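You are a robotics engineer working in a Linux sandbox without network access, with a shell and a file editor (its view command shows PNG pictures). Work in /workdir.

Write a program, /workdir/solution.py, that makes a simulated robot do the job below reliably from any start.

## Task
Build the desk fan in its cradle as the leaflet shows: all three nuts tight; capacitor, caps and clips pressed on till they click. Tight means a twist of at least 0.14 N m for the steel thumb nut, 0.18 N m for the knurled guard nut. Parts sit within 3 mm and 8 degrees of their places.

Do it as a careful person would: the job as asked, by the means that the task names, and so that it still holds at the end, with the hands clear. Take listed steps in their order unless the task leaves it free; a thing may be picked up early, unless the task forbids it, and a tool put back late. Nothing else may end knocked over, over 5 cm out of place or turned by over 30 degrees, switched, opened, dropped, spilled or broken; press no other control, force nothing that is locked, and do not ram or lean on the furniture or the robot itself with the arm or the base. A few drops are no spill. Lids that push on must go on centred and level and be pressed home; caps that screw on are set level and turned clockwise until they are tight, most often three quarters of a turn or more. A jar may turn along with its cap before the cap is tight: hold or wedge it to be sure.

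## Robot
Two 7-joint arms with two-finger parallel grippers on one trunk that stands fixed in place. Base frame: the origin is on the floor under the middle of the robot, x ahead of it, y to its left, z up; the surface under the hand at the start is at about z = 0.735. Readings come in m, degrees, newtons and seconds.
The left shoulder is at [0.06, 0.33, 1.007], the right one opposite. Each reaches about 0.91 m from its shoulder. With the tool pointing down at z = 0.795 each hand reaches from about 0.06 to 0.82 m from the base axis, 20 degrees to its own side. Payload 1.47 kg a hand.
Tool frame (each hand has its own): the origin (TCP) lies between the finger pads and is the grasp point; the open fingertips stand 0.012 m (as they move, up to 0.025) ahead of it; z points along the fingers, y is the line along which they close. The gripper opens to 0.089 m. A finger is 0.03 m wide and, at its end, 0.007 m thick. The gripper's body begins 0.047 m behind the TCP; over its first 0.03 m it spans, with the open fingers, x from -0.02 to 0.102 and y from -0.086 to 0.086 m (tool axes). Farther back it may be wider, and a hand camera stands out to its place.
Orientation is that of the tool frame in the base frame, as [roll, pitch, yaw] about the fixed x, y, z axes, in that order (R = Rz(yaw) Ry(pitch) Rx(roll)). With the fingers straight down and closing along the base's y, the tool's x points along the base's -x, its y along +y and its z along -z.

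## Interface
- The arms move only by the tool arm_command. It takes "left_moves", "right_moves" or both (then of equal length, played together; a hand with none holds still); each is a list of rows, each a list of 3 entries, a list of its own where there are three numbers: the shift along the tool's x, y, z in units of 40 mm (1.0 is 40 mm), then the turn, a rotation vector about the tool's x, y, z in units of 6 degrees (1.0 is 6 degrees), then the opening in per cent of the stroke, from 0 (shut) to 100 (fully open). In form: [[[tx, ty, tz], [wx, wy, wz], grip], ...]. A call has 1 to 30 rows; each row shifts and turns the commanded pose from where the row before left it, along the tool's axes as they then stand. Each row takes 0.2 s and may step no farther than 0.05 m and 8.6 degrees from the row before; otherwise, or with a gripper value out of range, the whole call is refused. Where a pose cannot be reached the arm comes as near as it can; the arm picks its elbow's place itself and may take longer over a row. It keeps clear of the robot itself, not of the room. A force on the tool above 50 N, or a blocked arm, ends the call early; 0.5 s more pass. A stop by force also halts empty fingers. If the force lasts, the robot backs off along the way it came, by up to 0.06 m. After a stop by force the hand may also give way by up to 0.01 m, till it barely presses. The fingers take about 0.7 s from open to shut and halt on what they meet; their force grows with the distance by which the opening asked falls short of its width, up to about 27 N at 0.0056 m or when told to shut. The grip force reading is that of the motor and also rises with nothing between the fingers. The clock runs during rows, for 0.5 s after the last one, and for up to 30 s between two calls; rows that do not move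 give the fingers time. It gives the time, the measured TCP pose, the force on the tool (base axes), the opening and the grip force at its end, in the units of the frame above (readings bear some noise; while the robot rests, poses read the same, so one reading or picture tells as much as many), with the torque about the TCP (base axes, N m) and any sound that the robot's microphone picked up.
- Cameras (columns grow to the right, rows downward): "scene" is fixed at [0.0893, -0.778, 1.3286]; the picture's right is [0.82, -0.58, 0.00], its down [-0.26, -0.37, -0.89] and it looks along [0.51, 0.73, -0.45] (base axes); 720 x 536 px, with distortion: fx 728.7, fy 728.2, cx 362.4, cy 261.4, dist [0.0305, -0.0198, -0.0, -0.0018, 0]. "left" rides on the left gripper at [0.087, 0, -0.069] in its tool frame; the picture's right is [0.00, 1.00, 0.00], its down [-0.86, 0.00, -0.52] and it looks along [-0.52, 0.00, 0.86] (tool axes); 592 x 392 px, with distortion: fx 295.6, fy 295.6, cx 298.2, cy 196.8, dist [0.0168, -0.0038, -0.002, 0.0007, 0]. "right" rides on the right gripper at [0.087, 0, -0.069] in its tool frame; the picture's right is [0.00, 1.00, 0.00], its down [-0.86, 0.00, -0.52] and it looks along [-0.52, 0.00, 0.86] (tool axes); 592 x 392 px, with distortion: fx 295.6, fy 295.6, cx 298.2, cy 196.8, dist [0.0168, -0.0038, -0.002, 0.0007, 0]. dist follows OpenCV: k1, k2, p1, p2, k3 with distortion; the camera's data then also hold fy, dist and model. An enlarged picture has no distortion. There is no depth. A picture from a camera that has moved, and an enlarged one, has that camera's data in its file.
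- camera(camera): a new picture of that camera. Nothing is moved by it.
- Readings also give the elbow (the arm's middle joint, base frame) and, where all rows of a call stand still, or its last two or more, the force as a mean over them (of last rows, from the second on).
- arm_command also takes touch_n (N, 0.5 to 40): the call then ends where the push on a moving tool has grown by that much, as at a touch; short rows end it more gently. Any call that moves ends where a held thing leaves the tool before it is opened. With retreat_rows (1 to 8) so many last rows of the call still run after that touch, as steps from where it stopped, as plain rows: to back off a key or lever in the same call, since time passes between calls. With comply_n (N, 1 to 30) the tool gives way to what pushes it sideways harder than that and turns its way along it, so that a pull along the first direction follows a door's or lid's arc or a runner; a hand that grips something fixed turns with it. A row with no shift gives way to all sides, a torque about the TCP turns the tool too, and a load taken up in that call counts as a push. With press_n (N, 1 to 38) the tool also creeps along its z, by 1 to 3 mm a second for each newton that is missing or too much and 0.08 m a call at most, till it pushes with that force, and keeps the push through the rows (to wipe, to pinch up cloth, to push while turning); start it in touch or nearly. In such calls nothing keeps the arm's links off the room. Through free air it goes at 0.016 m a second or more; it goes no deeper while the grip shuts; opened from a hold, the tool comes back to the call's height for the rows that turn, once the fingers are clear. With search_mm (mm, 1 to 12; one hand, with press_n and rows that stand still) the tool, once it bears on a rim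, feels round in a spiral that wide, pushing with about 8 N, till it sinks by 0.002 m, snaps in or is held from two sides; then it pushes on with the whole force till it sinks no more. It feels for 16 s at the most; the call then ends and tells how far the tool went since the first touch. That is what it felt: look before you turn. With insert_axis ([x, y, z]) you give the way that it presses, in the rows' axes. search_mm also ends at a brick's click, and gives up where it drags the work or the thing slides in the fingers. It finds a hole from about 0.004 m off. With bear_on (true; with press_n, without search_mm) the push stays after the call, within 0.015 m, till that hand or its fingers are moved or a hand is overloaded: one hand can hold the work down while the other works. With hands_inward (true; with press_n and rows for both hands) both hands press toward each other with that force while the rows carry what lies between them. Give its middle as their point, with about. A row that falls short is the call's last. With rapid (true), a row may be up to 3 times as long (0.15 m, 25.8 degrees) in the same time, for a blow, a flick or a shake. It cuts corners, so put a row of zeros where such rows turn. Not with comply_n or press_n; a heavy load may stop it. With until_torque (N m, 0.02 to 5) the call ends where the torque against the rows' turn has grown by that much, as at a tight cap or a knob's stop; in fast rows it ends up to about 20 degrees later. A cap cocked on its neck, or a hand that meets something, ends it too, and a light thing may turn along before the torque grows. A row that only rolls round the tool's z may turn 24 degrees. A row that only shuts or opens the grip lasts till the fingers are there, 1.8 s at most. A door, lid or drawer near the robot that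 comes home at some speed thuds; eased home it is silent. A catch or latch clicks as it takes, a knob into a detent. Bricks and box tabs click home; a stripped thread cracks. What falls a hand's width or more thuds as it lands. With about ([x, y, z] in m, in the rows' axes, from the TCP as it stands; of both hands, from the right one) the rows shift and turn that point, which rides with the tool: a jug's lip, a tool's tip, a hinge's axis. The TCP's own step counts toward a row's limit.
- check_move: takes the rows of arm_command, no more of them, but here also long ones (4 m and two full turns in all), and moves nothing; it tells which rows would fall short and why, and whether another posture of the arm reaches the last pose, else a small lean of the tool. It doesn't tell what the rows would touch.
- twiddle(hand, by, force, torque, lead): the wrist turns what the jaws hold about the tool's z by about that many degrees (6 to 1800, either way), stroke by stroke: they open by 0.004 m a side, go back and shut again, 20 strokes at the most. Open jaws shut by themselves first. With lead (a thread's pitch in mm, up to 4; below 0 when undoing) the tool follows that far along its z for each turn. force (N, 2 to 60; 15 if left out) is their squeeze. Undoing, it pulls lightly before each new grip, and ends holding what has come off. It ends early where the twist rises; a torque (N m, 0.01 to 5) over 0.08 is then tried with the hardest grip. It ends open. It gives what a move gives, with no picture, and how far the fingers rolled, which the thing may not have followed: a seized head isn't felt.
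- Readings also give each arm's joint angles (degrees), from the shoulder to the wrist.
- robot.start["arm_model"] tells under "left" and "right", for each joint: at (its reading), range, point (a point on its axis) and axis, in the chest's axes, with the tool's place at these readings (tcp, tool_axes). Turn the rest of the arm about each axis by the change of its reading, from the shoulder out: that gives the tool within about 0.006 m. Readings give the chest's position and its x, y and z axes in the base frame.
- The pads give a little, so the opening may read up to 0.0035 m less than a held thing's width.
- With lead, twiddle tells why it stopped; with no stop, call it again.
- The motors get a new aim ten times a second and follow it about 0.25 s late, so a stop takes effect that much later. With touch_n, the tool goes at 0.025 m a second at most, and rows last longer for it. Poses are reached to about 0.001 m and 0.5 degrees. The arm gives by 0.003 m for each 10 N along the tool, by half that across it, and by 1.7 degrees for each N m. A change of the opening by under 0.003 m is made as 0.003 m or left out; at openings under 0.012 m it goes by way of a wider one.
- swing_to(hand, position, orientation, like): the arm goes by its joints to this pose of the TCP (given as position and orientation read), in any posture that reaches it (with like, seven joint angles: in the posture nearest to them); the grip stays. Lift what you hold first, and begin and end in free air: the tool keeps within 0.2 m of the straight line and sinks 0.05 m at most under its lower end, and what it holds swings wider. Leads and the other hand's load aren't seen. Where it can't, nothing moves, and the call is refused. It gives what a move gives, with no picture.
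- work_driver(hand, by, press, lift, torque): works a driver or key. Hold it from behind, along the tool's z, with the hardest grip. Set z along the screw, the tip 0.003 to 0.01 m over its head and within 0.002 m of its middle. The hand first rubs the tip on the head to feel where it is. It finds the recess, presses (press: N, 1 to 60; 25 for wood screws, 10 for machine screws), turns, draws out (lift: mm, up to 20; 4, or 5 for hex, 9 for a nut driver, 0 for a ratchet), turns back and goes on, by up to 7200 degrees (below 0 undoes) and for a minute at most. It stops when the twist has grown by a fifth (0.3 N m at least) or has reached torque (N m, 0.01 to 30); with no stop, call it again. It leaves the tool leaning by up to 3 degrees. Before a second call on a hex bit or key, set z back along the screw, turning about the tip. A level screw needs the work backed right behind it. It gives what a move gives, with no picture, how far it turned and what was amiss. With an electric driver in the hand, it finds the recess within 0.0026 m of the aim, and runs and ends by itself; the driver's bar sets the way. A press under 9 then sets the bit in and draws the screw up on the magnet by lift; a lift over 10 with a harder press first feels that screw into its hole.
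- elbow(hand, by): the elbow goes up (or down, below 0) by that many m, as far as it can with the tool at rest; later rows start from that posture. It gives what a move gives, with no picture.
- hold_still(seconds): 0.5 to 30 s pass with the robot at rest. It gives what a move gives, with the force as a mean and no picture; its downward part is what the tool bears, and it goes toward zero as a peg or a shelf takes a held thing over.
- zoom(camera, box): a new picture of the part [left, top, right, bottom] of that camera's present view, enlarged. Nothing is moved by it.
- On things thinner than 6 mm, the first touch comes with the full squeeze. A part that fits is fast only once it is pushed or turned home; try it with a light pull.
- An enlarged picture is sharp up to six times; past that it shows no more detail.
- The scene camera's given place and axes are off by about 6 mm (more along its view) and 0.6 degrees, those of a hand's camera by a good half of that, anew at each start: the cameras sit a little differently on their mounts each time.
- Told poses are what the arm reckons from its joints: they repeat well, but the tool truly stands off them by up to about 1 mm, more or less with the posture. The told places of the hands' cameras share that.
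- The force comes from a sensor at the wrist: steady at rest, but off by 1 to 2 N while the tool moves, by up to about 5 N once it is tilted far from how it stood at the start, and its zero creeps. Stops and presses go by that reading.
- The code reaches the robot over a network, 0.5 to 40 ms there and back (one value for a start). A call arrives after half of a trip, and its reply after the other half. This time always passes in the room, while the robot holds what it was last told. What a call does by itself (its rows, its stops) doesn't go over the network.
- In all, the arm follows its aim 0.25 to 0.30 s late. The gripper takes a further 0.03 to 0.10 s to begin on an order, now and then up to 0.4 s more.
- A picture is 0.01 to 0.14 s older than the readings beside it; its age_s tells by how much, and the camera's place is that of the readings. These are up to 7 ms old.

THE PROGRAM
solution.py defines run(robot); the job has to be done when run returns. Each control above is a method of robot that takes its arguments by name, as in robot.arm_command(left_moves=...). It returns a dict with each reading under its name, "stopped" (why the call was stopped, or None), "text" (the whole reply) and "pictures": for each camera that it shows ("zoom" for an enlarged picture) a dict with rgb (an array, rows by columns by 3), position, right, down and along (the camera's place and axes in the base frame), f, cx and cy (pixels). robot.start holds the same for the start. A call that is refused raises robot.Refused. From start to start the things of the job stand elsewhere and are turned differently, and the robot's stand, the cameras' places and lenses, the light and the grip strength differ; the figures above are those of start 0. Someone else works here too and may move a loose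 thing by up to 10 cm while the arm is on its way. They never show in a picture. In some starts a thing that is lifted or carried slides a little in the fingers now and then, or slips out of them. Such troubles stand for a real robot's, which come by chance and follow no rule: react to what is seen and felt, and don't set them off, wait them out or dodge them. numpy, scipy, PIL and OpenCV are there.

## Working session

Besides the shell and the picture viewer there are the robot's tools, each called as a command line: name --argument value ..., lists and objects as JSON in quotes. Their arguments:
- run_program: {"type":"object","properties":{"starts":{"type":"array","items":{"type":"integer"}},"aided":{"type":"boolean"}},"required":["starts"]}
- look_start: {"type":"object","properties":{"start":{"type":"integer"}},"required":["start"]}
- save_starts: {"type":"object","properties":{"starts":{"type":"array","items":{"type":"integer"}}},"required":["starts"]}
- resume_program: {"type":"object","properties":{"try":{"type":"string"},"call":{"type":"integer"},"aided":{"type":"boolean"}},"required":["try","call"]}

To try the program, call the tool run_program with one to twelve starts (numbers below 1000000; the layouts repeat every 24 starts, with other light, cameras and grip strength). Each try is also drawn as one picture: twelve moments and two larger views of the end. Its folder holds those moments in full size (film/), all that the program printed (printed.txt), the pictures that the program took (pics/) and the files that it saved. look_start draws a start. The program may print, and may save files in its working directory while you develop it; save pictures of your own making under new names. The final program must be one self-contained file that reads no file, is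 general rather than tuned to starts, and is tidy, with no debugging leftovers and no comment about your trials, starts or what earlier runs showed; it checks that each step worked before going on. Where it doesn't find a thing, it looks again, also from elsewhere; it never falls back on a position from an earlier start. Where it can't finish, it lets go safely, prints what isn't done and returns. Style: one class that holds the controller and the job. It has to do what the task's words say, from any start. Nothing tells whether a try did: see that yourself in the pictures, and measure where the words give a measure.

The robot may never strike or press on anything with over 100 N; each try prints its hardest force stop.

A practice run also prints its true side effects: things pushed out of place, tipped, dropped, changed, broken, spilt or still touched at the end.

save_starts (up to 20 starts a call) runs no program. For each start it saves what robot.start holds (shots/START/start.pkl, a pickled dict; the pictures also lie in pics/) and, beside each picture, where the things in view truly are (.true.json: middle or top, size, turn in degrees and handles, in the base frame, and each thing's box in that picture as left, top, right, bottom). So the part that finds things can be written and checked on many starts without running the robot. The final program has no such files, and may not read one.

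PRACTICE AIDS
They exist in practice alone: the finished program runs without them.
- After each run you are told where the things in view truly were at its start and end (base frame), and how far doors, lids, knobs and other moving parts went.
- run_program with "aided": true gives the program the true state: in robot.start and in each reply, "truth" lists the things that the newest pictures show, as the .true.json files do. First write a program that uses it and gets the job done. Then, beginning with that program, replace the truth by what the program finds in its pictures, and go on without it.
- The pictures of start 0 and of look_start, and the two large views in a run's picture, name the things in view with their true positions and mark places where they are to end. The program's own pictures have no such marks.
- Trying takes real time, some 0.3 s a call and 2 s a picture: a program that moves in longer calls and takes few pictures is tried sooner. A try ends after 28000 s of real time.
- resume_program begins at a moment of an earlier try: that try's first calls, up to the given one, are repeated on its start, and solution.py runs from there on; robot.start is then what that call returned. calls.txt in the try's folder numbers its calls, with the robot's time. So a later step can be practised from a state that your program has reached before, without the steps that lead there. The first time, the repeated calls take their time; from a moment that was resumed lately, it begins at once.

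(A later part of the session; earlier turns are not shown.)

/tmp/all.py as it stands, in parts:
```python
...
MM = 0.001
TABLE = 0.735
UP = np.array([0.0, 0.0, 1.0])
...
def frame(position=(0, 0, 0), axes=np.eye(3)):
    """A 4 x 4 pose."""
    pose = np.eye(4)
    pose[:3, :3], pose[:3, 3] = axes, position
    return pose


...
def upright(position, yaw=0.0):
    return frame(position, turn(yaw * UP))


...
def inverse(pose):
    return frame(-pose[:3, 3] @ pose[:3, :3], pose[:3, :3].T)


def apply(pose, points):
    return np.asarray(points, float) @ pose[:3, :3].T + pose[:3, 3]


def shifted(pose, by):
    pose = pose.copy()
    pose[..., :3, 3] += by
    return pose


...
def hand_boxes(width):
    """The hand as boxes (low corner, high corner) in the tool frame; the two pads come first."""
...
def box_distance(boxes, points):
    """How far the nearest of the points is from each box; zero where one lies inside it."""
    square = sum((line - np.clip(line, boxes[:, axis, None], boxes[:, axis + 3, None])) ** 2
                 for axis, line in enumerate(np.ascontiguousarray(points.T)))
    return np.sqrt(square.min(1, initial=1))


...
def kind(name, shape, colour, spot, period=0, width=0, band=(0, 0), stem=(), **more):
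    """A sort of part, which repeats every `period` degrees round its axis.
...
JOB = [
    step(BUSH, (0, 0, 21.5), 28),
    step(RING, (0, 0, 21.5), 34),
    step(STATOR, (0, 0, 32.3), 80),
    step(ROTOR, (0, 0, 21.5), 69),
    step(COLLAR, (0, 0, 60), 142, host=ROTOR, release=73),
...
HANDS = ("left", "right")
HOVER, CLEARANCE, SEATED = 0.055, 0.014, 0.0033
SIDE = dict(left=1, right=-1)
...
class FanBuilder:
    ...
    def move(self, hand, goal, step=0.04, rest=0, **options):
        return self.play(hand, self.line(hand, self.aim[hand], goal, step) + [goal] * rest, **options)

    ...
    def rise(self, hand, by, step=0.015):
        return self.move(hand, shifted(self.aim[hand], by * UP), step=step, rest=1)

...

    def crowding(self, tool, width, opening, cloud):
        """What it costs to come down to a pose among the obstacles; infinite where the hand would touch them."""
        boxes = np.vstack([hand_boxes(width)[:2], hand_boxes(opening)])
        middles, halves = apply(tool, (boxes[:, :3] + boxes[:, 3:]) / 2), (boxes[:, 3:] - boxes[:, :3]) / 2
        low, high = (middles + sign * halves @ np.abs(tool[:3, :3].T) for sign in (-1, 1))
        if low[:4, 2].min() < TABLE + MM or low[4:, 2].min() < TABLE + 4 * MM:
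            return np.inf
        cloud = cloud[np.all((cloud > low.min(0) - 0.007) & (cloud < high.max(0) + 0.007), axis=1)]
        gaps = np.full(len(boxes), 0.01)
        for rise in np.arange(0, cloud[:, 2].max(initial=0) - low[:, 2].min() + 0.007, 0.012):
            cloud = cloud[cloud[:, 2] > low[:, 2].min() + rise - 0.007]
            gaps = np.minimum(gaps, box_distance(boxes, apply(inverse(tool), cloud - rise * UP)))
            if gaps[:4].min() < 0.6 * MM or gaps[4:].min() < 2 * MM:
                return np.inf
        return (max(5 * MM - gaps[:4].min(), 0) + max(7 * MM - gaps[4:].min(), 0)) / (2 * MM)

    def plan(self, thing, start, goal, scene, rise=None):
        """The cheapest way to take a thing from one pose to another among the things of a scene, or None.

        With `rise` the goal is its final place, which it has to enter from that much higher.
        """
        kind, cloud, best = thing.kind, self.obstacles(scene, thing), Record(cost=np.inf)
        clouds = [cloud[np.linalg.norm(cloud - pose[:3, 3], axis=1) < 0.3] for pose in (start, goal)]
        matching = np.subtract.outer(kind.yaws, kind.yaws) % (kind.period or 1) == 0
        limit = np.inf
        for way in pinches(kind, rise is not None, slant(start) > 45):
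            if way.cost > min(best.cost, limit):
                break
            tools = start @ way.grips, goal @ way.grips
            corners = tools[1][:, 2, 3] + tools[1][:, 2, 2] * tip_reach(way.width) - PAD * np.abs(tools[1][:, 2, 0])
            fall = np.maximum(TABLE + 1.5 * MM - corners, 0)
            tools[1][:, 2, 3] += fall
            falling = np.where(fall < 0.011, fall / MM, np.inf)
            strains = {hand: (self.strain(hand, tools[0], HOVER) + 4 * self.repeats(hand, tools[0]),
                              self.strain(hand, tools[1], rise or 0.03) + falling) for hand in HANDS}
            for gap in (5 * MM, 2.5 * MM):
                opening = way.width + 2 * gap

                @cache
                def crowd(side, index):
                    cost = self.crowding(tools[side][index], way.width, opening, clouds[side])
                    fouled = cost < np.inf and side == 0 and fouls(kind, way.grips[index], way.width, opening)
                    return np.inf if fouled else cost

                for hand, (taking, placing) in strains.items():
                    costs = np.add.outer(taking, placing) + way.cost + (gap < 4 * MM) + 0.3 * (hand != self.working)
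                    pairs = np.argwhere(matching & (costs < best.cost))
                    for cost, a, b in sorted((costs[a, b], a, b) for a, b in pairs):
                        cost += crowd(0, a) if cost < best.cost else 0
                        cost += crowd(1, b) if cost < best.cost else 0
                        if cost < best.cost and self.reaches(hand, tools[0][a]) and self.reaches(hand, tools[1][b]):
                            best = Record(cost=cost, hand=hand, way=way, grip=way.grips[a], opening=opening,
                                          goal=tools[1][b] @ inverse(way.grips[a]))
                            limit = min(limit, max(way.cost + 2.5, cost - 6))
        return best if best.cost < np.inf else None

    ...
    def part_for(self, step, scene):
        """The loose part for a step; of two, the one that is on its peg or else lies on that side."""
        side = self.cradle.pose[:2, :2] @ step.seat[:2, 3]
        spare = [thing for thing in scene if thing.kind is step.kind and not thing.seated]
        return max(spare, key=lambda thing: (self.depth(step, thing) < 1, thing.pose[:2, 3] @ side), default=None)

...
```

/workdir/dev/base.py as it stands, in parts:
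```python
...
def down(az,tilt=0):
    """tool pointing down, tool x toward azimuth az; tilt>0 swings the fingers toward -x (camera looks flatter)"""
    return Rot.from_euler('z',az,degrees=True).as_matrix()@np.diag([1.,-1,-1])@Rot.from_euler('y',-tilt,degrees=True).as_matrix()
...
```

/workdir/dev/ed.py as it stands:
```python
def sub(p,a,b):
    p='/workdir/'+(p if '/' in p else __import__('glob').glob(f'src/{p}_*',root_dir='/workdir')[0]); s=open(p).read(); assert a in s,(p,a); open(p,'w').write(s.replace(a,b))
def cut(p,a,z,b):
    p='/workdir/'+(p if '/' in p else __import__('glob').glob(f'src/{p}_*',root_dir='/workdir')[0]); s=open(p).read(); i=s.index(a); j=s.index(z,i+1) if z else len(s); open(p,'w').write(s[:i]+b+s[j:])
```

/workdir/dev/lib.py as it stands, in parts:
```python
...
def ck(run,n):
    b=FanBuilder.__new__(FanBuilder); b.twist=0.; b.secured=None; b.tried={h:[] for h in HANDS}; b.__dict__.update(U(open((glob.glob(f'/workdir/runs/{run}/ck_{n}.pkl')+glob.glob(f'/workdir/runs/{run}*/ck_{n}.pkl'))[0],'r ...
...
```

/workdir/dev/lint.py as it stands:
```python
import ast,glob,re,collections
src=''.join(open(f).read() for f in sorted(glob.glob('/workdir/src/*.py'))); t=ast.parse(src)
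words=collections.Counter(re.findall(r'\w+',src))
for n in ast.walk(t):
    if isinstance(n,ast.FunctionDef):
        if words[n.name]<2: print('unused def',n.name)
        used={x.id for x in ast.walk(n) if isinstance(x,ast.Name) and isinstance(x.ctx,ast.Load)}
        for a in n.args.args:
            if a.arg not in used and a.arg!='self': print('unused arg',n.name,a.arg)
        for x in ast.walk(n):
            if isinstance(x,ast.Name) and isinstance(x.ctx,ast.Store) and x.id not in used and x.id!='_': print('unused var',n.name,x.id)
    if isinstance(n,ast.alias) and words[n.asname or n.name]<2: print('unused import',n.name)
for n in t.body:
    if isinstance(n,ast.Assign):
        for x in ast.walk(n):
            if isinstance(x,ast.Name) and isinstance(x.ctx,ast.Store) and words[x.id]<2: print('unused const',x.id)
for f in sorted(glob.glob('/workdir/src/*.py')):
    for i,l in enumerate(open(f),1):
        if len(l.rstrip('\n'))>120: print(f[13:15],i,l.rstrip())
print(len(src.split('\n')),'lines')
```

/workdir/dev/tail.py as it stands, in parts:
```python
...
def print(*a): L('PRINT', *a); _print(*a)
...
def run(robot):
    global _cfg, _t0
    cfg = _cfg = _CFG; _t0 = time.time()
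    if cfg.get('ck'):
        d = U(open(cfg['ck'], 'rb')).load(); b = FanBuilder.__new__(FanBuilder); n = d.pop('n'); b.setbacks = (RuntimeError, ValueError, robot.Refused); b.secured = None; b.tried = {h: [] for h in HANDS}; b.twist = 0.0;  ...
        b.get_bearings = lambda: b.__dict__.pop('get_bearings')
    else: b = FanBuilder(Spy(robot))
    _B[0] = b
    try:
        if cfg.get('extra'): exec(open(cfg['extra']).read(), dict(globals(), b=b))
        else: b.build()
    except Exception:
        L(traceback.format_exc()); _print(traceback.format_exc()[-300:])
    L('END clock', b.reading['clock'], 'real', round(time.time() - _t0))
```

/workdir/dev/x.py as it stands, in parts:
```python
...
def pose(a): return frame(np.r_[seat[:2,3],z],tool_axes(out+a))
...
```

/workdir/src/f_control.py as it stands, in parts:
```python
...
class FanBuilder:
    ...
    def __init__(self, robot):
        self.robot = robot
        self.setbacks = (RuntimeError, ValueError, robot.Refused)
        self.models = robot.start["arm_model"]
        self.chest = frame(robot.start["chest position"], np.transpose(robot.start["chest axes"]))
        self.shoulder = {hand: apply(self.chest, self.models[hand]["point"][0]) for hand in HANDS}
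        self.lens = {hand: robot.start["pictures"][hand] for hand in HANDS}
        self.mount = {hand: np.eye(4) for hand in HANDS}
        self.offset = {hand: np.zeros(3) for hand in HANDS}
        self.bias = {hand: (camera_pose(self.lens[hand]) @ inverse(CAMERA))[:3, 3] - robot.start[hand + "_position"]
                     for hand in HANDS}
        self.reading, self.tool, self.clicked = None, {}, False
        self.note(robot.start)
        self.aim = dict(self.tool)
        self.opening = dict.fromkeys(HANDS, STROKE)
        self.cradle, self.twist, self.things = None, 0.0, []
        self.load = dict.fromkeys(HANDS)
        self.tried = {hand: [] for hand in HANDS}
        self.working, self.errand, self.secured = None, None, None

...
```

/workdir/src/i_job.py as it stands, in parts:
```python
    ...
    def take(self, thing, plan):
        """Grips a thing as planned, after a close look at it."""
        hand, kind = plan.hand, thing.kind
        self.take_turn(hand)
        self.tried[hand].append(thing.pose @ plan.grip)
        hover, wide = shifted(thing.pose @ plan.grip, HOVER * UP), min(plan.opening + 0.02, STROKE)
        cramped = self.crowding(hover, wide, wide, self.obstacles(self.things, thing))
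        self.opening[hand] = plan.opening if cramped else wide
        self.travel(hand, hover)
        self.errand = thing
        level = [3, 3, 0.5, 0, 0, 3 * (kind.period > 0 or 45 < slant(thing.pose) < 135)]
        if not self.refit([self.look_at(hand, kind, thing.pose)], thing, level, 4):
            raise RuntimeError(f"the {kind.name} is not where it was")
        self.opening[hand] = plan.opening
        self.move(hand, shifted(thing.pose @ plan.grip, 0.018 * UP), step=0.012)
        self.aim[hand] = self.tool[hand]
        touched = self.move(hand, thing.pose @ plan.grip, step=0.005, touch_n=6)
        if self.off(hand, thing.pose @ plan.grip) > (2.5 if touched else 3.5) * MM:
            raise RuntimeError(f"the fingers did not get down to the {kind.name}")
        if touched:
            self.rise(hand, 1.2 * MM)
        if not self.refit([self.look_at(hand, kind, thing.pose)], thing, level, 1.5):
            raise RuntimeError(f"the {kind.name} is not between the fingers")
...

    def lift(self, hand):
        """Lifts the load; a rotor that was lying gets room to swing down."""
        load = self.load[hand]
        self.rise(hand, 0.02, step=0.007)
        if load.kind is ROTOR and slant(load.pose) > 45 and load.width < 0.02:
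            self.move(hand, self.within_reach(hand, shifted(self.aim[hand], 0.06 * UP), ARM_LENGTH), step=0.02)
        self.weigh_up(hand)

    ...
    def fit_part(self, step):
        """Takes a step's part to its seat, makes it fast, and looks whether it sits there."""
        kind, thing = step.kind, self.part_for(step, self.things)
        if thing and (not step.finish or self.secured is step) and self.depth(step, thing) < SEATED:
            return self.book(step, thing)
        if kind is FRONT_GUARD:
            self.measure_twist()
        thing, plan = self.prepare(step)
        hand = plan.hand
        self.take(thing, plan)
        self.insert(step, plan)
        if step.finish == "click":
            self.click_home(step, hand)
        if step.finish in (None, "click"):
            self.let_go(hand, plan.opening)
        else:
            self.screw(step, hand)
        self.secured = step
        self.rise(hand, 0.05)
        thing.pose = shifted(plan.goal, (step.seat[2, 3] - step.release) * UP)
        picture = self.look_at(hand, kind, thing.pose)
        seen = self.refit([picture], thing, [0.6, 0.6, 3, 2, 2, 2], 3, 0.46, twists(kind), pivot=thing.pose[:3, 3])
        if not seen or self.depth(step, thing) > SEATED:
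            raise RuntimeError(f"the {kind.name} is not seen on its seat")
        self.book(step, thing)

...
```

```bash
cd /workdir; cp -r src /tmp/src_028; cat > /tmp/e.py <<'E'
exec(open('/workdir/dev/ed.py').read())
cut('h','    def crowding(','    def plan(','''    def crowding(self, tool, width, opening, cloud, back=HOVER * UP):
        """What it costs to come down to `back` off a pose and go on to it; infinite where the hand would touch."""
        boxes = np.vstack([hand_boxes(width)[:2], hand_boxes(opening)])
        middles, halves = apply(tool, (boxes[:, :3] + boxes[:, 3:]) / 2), (boxes[:, 3:] - boxes[:, :3]) / 2
        low, high = (middles + sign * halves @ np.abs(tool[:3, :3].T) for sign in (-1, 1))
        if low[:4, 2].min() < TABLE + MM or low[4:, 2].min() < TABLE + 4 * MM:
            return np.inf
        if len(cloud) > 2000 and self.crowding(tool, width, opening, cloud[::17], back) == np.inf:
            return np.inf
        low, high, gaps = low.min(0) - 0.007, high.max(0) + 0.007, np.full(len(boxes), 0.01)
        cloud = cloud[np.all((cloud > low + np.minimum(back, 0)) & (cloud < high + np.maximum(back, 0)), axis=1)]
        rises = np.arange(0, cloud[:, 2].max(initial=0) - low[2] - back[2], 0.012)
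        for shift in [*np.linspace(0 * back, back, 5, endpoint=False), *back + np.outer(rises, UP)]:
            cloud = cloud[cloud[:, 2] > low[2] + shift[2]]
            gaps = np.minimum(gaps, box_distance(boxes, apply(inverse(tool), cloud - shift)))
            if gaps[:4].min() < 0.6 * MM or gaps[4:].min() < 2 * MM:
                return np.inf
        return (max(5 * MM - gaps[:4].min(), 0) + max(7 * MM - gaps[4:].min(), 0)) / (2 * MM)

''')
sub('h','''        With `rise` the goal is its final place, which it has to enter from that much higher.
''','''        With `rise` the goal is its final place, which it has to enter from that much higher. Without it the hand
        may also slip in aslant, along its fingers, under what overhangs the thing.
''')
sub('h','''            for gap in (5 * MM, 2.5 * MM):
                opening = way.width + 2 * gap
''','''            for aslant, gap in product((False, True)[:1 + (rise is None)], (5 * MM, 2.5 * MM)):
                opening = way.width + 2 * gap
                backs = -ASLANT * tools[0][:, :3, 2] if aslant else np.tile(HOVER * UP, (len(way.grips), 1))
''')
sub('h','''                    cost = self.crowding(tools[side][index], way.width, opening, clouds[side])
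''','''                    back = HOVER * UP if side else backs[index]
                    cost = self.crowding(tools[side][index], way.width, opening, clouds[side], back)
''')
sub('h','''                    costs = np.add.outer(taking, placing) + way.cost + (gap < 4 * MM) + 0.3 * (hand != self.working)
''','''                    costs = np.add.outer(taking, placing) + way.cost + 0.3 * (hand != self.working)
                    costs += 10 * aslant + (gap < 4 * MM)
''')
sub('h','''                                          goal=tools[1][b] @ inverse(way.grips[a]))''','''                                          back=backs[a], goal=tools[1][b] @ inverse(way.grips[a]))''')
sub('f','HOVER, CLEARANCE, SEATED = 0.055, 0.014, 0.0033','HOVER, ASLANT, CLEARANCE, SEATED = 0.055, 0.08, 0.014, 0.0033')
E
python3 /tmp/e.py; cat > /tmp/t1.py <<'E'
exec(open('/workdir/dev/lib.py').read())
run,i=sys.argv[1],int(sys.argv[2]); t0=time.time()
b=ck(run+'/',i); step=JOB[i]; t=b.part_for(step,b.things); b.things=[x for x in b.things if x.seated or x is t]; r=t.kind.shape.skin[:,0].max()*1000
print(b.cradle.pose[:3,3],t.kind.name)
for y in range(-170,130,20):
    row=''
    for x in range(0,130,20):
        if abs(x)<70+r and -50-r<y<65+r: row+=' '; continue
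        t.pose=b.cradle.pose@frame((x*MM,y*MM,0))
        p=b.plan(t,t.pose,upright((0.42,0.1,TABLE)),b.things)
        row+='X' if not p else '.' if p.back[0]==0 else 'a'
    print(f'{y:5d}',row,round(time.time()-t0),flush=True)
E
(OMP_NUM_THREADS=1 timeout 570 python3 /tmp/t1.py 028_start58 18 > /tmp/o1 &  OMP_NUM_THREADS=1 timeout 570 python3 /tmp/t1.py 028_start58 16 > /tmp/o2; wait); paste /tmp/o1 /tmp/o2
```

```text
[ 0.64 -0.01  0.73] badge cap	[ 0.64 -0.01  0.73] guard clip
 -170 Xa..... 4	 -170 ....... 3
 -150 aa..... 9	 -150 a...... 7
 -130 aaa.... 17	 -130 aa..... 16
 -110 aaa.... 25	 -110 aa..... 27
  -90 Xaaa... 36	  -90 Xaa.... 39
  -70 XXXXa.. 62	  -70 XXXX... 60
  -50      .. 65	  -50     a.. 68
  -30      a. 69	  -30     aa. 82
  -10      a. 74	  -10     aa. 97
   10      a. 81	   10     aa. 107
   30      a. 86	   30     a.. 118
   50      .. 91	   50     a.. 128
   70      .. 93	   70     ... 136
   90 aaa.... 114	   90 aa..... 164
  110 ....... 122	  110 ....... 177
```

```bash
cd /workdir; cat > /tmp/e.py <<'E'
exec(open('/workdir/dev/ed.py').read())
sub('h','back = HOVER * UP if side else backs[index]','back = backs[index] if side == 0 or goal is start else HOVER * UP')
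sub('i','hover, wide = shifted(thing.pose @ plan.grip, HOVER * UP), min','hover, wide = shifted(thing.pose @ plan.grip, plan.back), min')
sub('i','''        self.errand = thing
        level =''','''        self.errand, self.way_out = thing, hover if plan.back[:2].any() else None
        level =''')
sub('i','self.move(hand, shifted(thing.pose @ plan.grip, 0.018 * UP), step=0.012)','self.move(hand, shifted(thing.pose @ plan.grip, plan.back / 3), step=0.012, touch_n=10)')
sub('i','''    def lift(self, hand):
        """Lifts the load; a rotor that was lying gets room to swing down."""
        load = self.load[hand]
''','''    def back_out(self, hand):
        """Takes a hand that has slipped in aslant out again."""
        way_out, self.way_out = self.way_out, None
        if way_out is not None:
            self.move(hand, way_out, step=0.008)

    def lift(self, hand):
        """Lifts the load; a rotor that was lying gets room to swing down."""
        load = self.load[hand]
        self.back_out(hand)
''')
sub('i','''        self.rise(hand, 0.05)
        if thing:''','''        self.back_out(hand)
        self.rise(hand, 0.05)
        if thing:''')
sub('f','self.working, self.errand, self.secured = None, None, None','self.working, self.errand, self.secured, self.way_out = None, None, None, None')
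E
python3 /tmp/e.py; sed -i 's/b.secured = None; b.tried/b.secured = b.way_out = None; b.tried/' dev/tail.py; python3 dev/lint.py; OMP_NUM_THREADS=1 timeout 500 python3 dev/pl.py 028_start58 028_start56 &  OMP_NUM_THREADS=1 timeout 500 python3 dev/pl.py 028_start48 028_start49 027_start29; wait; dev/mk 19 028_start58 18
```

```text
unused def run
unused def __init__
1860 lines
028_start58 12s <capacitor l-60 90>0> <guard nut l-12 0>0> <guard cli l-36 0>0> <badge cap r0 0>0> r0/5 r0/4 r0/1 r36/4 r-12/3 l0/3 r0/3 r0/2 r0/2 r0/1 r12/3 l0/2 r0/2 l0/3 l-24/8 r-12/4 l0/4 r-12/11 l0/2
028_start56 8s <bronze bu r0 0>0> <capacitor l36 90>0> <guard nut l0 0>0> l0/5 l-12/10 l0/2 r-36/5 r-12/4 l0/6 r-24/6 r-12/4 l0/3 r0/3 l12/3 l0/2 l0/2 l0/4 l0/2 r-24/7 l0/4 r-12/5 r-12/4
028_start48 29s <thumb nut r-24 0>0> <capacitor r-96 90>90> <capacitor l-48 90>0> l0/5 l0/4 l0/2 l0/1 l-12/4 l0/3 r0/3 r0/3 l0/2 l0/1 l12/3 l0/2 l0/1 l0/2 l0/3 r-12/4 l0/4 r-12/4 l12/4
028_start49 11s <capacitor r-60 90>0> <guard cli r0 0>0> l0/5 l0/4 l0/1 l0/1 l-12/3 l-12/5 r0/3 r0/2 l0/2 r0/2 r12/3 l0/2 l0/2 l0/2 l0/1 r0/2 r-24/8 r0/4 l12/7
027_start29 15s <oil wick  r0 0>0> <rotor r-96 90>90> <thrust co r0 0>0> <spacer sl l0 0>0> <spacer sl r0 0>0> <thumb nut r0 0>0> <thumb nut r0 0>0> <capacitor l36 90>0> <guard nut l0 0>0> <badge cap r0 0>0> r0/6 r0/4 r0/1 r-48/5 r-12/3 l0/3 r0/3 r0/1 r0/1 r0/1 l12/3 l0/2 r0/2 l0/3 l24/8 r0/2 r0/4 r24/6 r0/2
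['== checkpoint 18 call 666']
```

resume_program --try "028_start58" --call 666

```text
start 58: the program ran to its end; ended at 1289 s after 42 calls; force stops 0; side effects: none; picture: runs/029_start58/film.png
truly, at the start (base frame, m): bronze bush middle [0.429, -0.201, 0.741], turned 100.0 degrees; oil wick ring middle [0.546, -0.046, 0.739], turned -104.0 degrees; motor stator middle [0.575, -0.172, 0.753], turned 0.0 degrees; motor rotor middle [0.488, 0.033, 0.752], turned 89.0 degrees; thrust collar middle [0.473, -0.024, 0.74], turned 172.0 degrees; spacer sleeve middle [0.405, 0.113, 0.741], turned -98.0 degrees; spacer sleeve middle [0.609, -0.115, 0.741], turned 28.0 degrees; motor end bell middle [0.589, -0.281, 0.754], turned 2.0 degrees; rear fan guard middle [0.714, 0.245, 0.757], turned -89.0 degrees; fan propeller middle [0.547, 0.29, 0.744], turned 90.0 degrees; front fan guard middle [0.778, -0.302, 0.754], turned 5.0 degrees; steel thumb nut middle [0.558, -0.411, 0.741], turned 74.0 degrees; steel thumb nut middle [0.415, -0.243, 0.741], turned 134.0 degrees; motor capacitor middle [0.594, 0.098, 0.743], turned 41.0 degrees; knurled guard nut middle [0.709, 0.013, 0.74], turned -33.0 degrees; spinner cap middle [0.795, 0.035, 0.742], turned 63.0 degrees
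truly, at the end (base frame, m): bronze bush middle [0.64, -0.007, 0.762], turned 116.0 degrees; oil wick ring middle [0.641, -0.006, 0.76], turned -73.0 degrees; motor stator middle [0.64, -0.007, 0.785], turned 90.0 degrees; motor rotor middle [0.64, -0.008, 0.817], turned -64.0 degrees; thrust collar middle [0.64, -0.008, 0.8], turned 179.0 degrees; spacer sleeve middle [0.64, 0.041, 0.801], turned -144.0 degrees; spacer sleeve middle [0.641, -0.055, 0.801], turned 74.0 degrees; motor end bell middle [0.64, -0.007, 0.826], turned 91.0 degrees; rear fan guard middle [0.64, -0.008, 0.853], turned -90.0 degrees; fan propeller middle [0.649, -0.003, 0.857], turned 29.0 degrees; front fan guard middle [0.641, -0.008, 0.88], turned 90.0 degrees; steel thumb nut middle [0.64, -0.055, 0.818], turned -166.0 degrees; motor capacitor middle [0.59, -0.007, 0.763], turned 90.0 degrees; knurled guard nut middle [0.64, -0.007, 0.839], turned -76.0 degrees; spinner cap middle [0.64, -0.008, 0.874], turned 93.0 degrees; rim clip middle [0.64, -0.104, 0.872], turned 163.0 degrees
The fan is built.
```

```bash
cd /workdir; d=$(ls -d runs/029*); cat $d/log.txt | cut -c1-200
```

```text
STEP 18 badge cap clock 1212.80 real 0
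  plan_relay 8s badge cap (array([410., -80.]), 0)
 take badge cap [ 680.4 -105.3  742. ] ('right', 15.6, 24, -4, 2.5, 'open', 48, 'az', -75, 30)
    #667 arm_c r 2  t 1223.40 [ 635.3 -117.8  970.2] F [-0.9, 0.0, -0.4] T -0.02 az 77 j3 38 w 19.10 0.10  
    #668 swing r 0  t 1224.90 [ 636.3 -118.8  971.1] F [-1.2, -0.3, -0.4] T -0.03 az 77 j3 1 w 19.10 0.00  
    #669 arm_c r 26  t 1231.10 [ 689.7 -143.   843.7] F [-0.6, 0.1, 0.1] T -0.03 az -75 j3 -14 w 68.40 0.00  
    #670 arm_c r 1 {'touch_n': 10} t 1231.80 [ 689.9 -143.4  837.5] F [-0.7, 0.0, 0.2] T -0.03 az -75 j3 -14 w 68.40 0.00  
  fit1 take badge cap sup 0.58 col 1.00 d [-0.3 -0.1  0.4] [0. 0. 0.] at [-98.9 -39.4   0.4] slant 0.00
    #672 arm_c r 5 {'touch_n': 10} t 1234.70 [ 683.5 -122.1  789.5] F [-0.9, -0.3, 0.2] T -0.06 az -75 j3 -15 w 48.40 0.10  
    #673 arm_c r 6 {'touch_n': 6} t 1236.40 [ 680.9 -111.9  765.1] F [-0.7, 0.0, -0.2] T -0.04 az -75 j3 -14 w 48.40 0.10  
  fit2 take badge cap sup 0.59 col 0.75 d [ 0.1 -0.3  0.4] [0. 0. 0.] at [-99.2 -39.5   0.7] slant 0.00
    #675 arm_c r 1  t 1238.10 [ 681.  -112.2  765.1] F [-0.9, -0.1, -0.2] T -0.04 az -75 j3 -14 w 37.70 28.10  
    #676 arm_c r 10  t 1240.60 [ 688.9 -143.9  838.6] F [-0.7, 0.1, -0.4] T -0.03 az -75 j3 -16 w 37.70 27.50  
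    #677 arm_c r 4  t 1242.00 [ 689.3 -143.5  858.6] F [-0.8, 0.0, -0.2] T -0.04 az -75 j3 -16 w 37.70 27.90  
  fit3 weigh_up badge cap sup 0.63 col 0.75 d [-0.2 -0.1 -0.2] [ 0. -0. -0.] at [-130.6  -47.8   94.4] slant 0.07
    #679 arm_c r 24  t 1247.40 [413.9 -78.5 871. ] F [-0.9, 0.1, 0.0] T 0.05 az 30 j3 -1 w 37.70 27.80  
    #680 arm_c r 7 {'touch_n': 10} t 1251.70 [414.5 -78.7 777.2] F [-1.0, -0.2, 0.0] T 0.05 az 30 j3 -3 w 37.70 27.70  
  fit4 weigh_up badge cap sup 0.61 col 0.21 d [-0. -0.  0.] [ 0.  -0.1 -0. ] at [-75.  230.8  13.3] slant 0.36
    #682 arm_c r 5 {'touch_n': 3} t 1253.60 [414.9 -79.  765.1] F [-1.0, 0.0, 0.3] T 0.07 az 30 j3 -3 w 37.70 27.80 stopped in row 5 (right hand): TOUCH 
    #683 arm_c r 1  t 1254.50 [414.9 -79.  765.1] F [-1.2, -0.1, 0.1] T 0.06 az 30 j3 -3 w 47.60 0.00  
    #684 arm_c r 5  t 1256.10 [414.3 -78.9 820.1] F [-0.9, -0.1, -0.5] T 0.04 az 30 j3 -3 w 47.60 0.10  
  fit5 set_down badge cap sup 0.54 col 1.00 d [ 0.1 -0.3  0.4] [-0.  0.  0.] at [-75.2 230.5   0.4] slant 0.00
 take badge cap [410.2 -81.6 742.4] ('right', 1.8, 0, 0, 2.5, 'open', 48, 'az', 30, 30)
    #686 arm_c r 8  t 1258.40 [408.7 -82.6 816.9] F [-1.0, 0.1, 0.3] T 0.02 az 30 j3 -3 w 68.70 0.20  
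  fit6 take badge cap sup 0.55 col 1.00 d [0.1 0.4 0.2] [-0.  0.  0.] at [-74.8 230.4   0.6] slant 0.00
    #688 arm_c r 4 {'touch_n': 10} t 1260.50 [409.8 -82.7 779.9] F [-1.0, 0.0, 0.4] T 0.02 az 30 j3 -2 w 47.60 0.10  
    #689 arm_c r 4 {'touch_n': 6} t 1261.80 [409.3 -81.6 761.1] F [-0.7, -0.1, 0.0] T 0.02 az 30 j3 -2 w 47.60 0.00  
  fit7 take badge cap sup 0.59 col 0.42 d [0.1 0.  0.2] [-0.  0.  0.] at [-74.7 230.4   0.8] slant 0.00
    #691 arm_c r 1  t 1263.40 [409.4 -81.4 761.3] F [-0.7, 0.0, 0.0] T 0.02 az 30 j3 -2 w 37.70 28.10  
    #692 arm_c r 4  t 1264.70 [408.9 -81.6 781.9] F [-0.6, 0.1, -0.2] T 0.01 az 30 j3 -2 w 37.70 27.80  
  fit8 weigh_up badge cap sup 0.63 col 0.50 d [-0.1 -0.6 -0.1] [-0.1 -0.2  0. ] at [-75.1 231.1  21.6] slant 0.17
    #694 arm_c r 19  t 1269.20 [638.9  -6.3 945.3] F [-0.8, -0.2, -0.1] T 0.01 az 30 j3 -3 w 37.70 27.30  
    #695 arm_c r 1 {'touch_n': 10} t 1270.00 [638.8  -6.4 940.3] F [-0.7, -0.1, 0.0] T 0.02 az 30 j3 -3 w 37.70 28.10  
  fit9 weigh_up badge cap sup 0.60 col 0.38 d [-0. -0. -0.] [ 0.  -0.1 -0. ] at [  0.3   1.  179.9] slant 0.44
  fit10 sight front guard sup 0.40 col 0.67 d [ 1.  -1.4  1.6] [-0.  -0.  -1.4] at [ -1.4  -1.  126.9] slant 0.00
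    #698 arm_c r 1  t 1271.00 [640.5  -7.6 937.5] F [-0.8, -0.2, -0.4] T 0.01 az 29 j3 -3 w 37.70 27.70  
    #699 arm_c r 4 {'touch_n': 5} t 1272.40 [640.3  -7.8 930.3] F [-1.3, 0.1, 0.0] T 0.02 az 29 j3 -3 w 37.70 27.20  
    #700 arm_c r 5 {'touch_n': 6} t 1273.90 [641.5  -8.3 917.4] F [-2.4, -1.0, 3.8] T 0.02 az 29 j3 -5 w 37.70 28.00  
  insert 17s height 156.25
    #701 arm_c r 5 {'press_n': 10} t 1275.50 [641.2  -8.1 916.1] F [-6.0, -2.5, 9.5] T 0.02 az 29 j3 -5 w 37.70 27.40  {'heard': 'snap'}
    #702 arm_c r 1  t 1276.80 [641.2  -8.2 916.2] F [-0.6, 0.1, 0.0] T 0.02 az 29 j3 -5 w 47.60 0.10  
    #703 arm_c r 5  t 1278.40 [641.   -8.9 959.7] F [-0.8, -0.2, -0.1] T 0.02 az 29 j3 -5 w 47.60 0.10  
  fit11 fit_part badge cap sup 0.51 col 1.00 d [ 0.8 -1.3  0.9] [0.7 0.6 0. ] at [ -1.3  -0.8 155.6] slant 0.90
== checkpoint 19 call 704
PRINT The fan is built.
    #705 arm_c r 5  t 1280.10 [ 641.9   -9.2 1009.3] F [-0.7, 0.2, -0.2] T 0.02 az 29 j3 -5 w 47.60 0.00  
    #706 arm_c r 30  t 1286.70 [ 396.5 -520.2 1050.1] F [-0.5, 0.1, 0.2] T 0.01 az 0 j3 -31 w 88.70 0.00  
    #707 arm_c r 1  t 1287.50 [ 399.2 -520.2 1059.2] F [-1.0, 0.0, -0.3] T 0.01 az 0 j3 -31 w 88.70 0.10  
    #708 swing r 0  t 1289.00 [ 399.2 -520.7 1058.8] F [-0.9, -0.1, 0.1] T 0.01 az 0 j3 0 w 88.70 0.00  
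END clock 1289.00 real 86
```

```bash
cd /workdir; dev/mk
```

```text
(no output)
```

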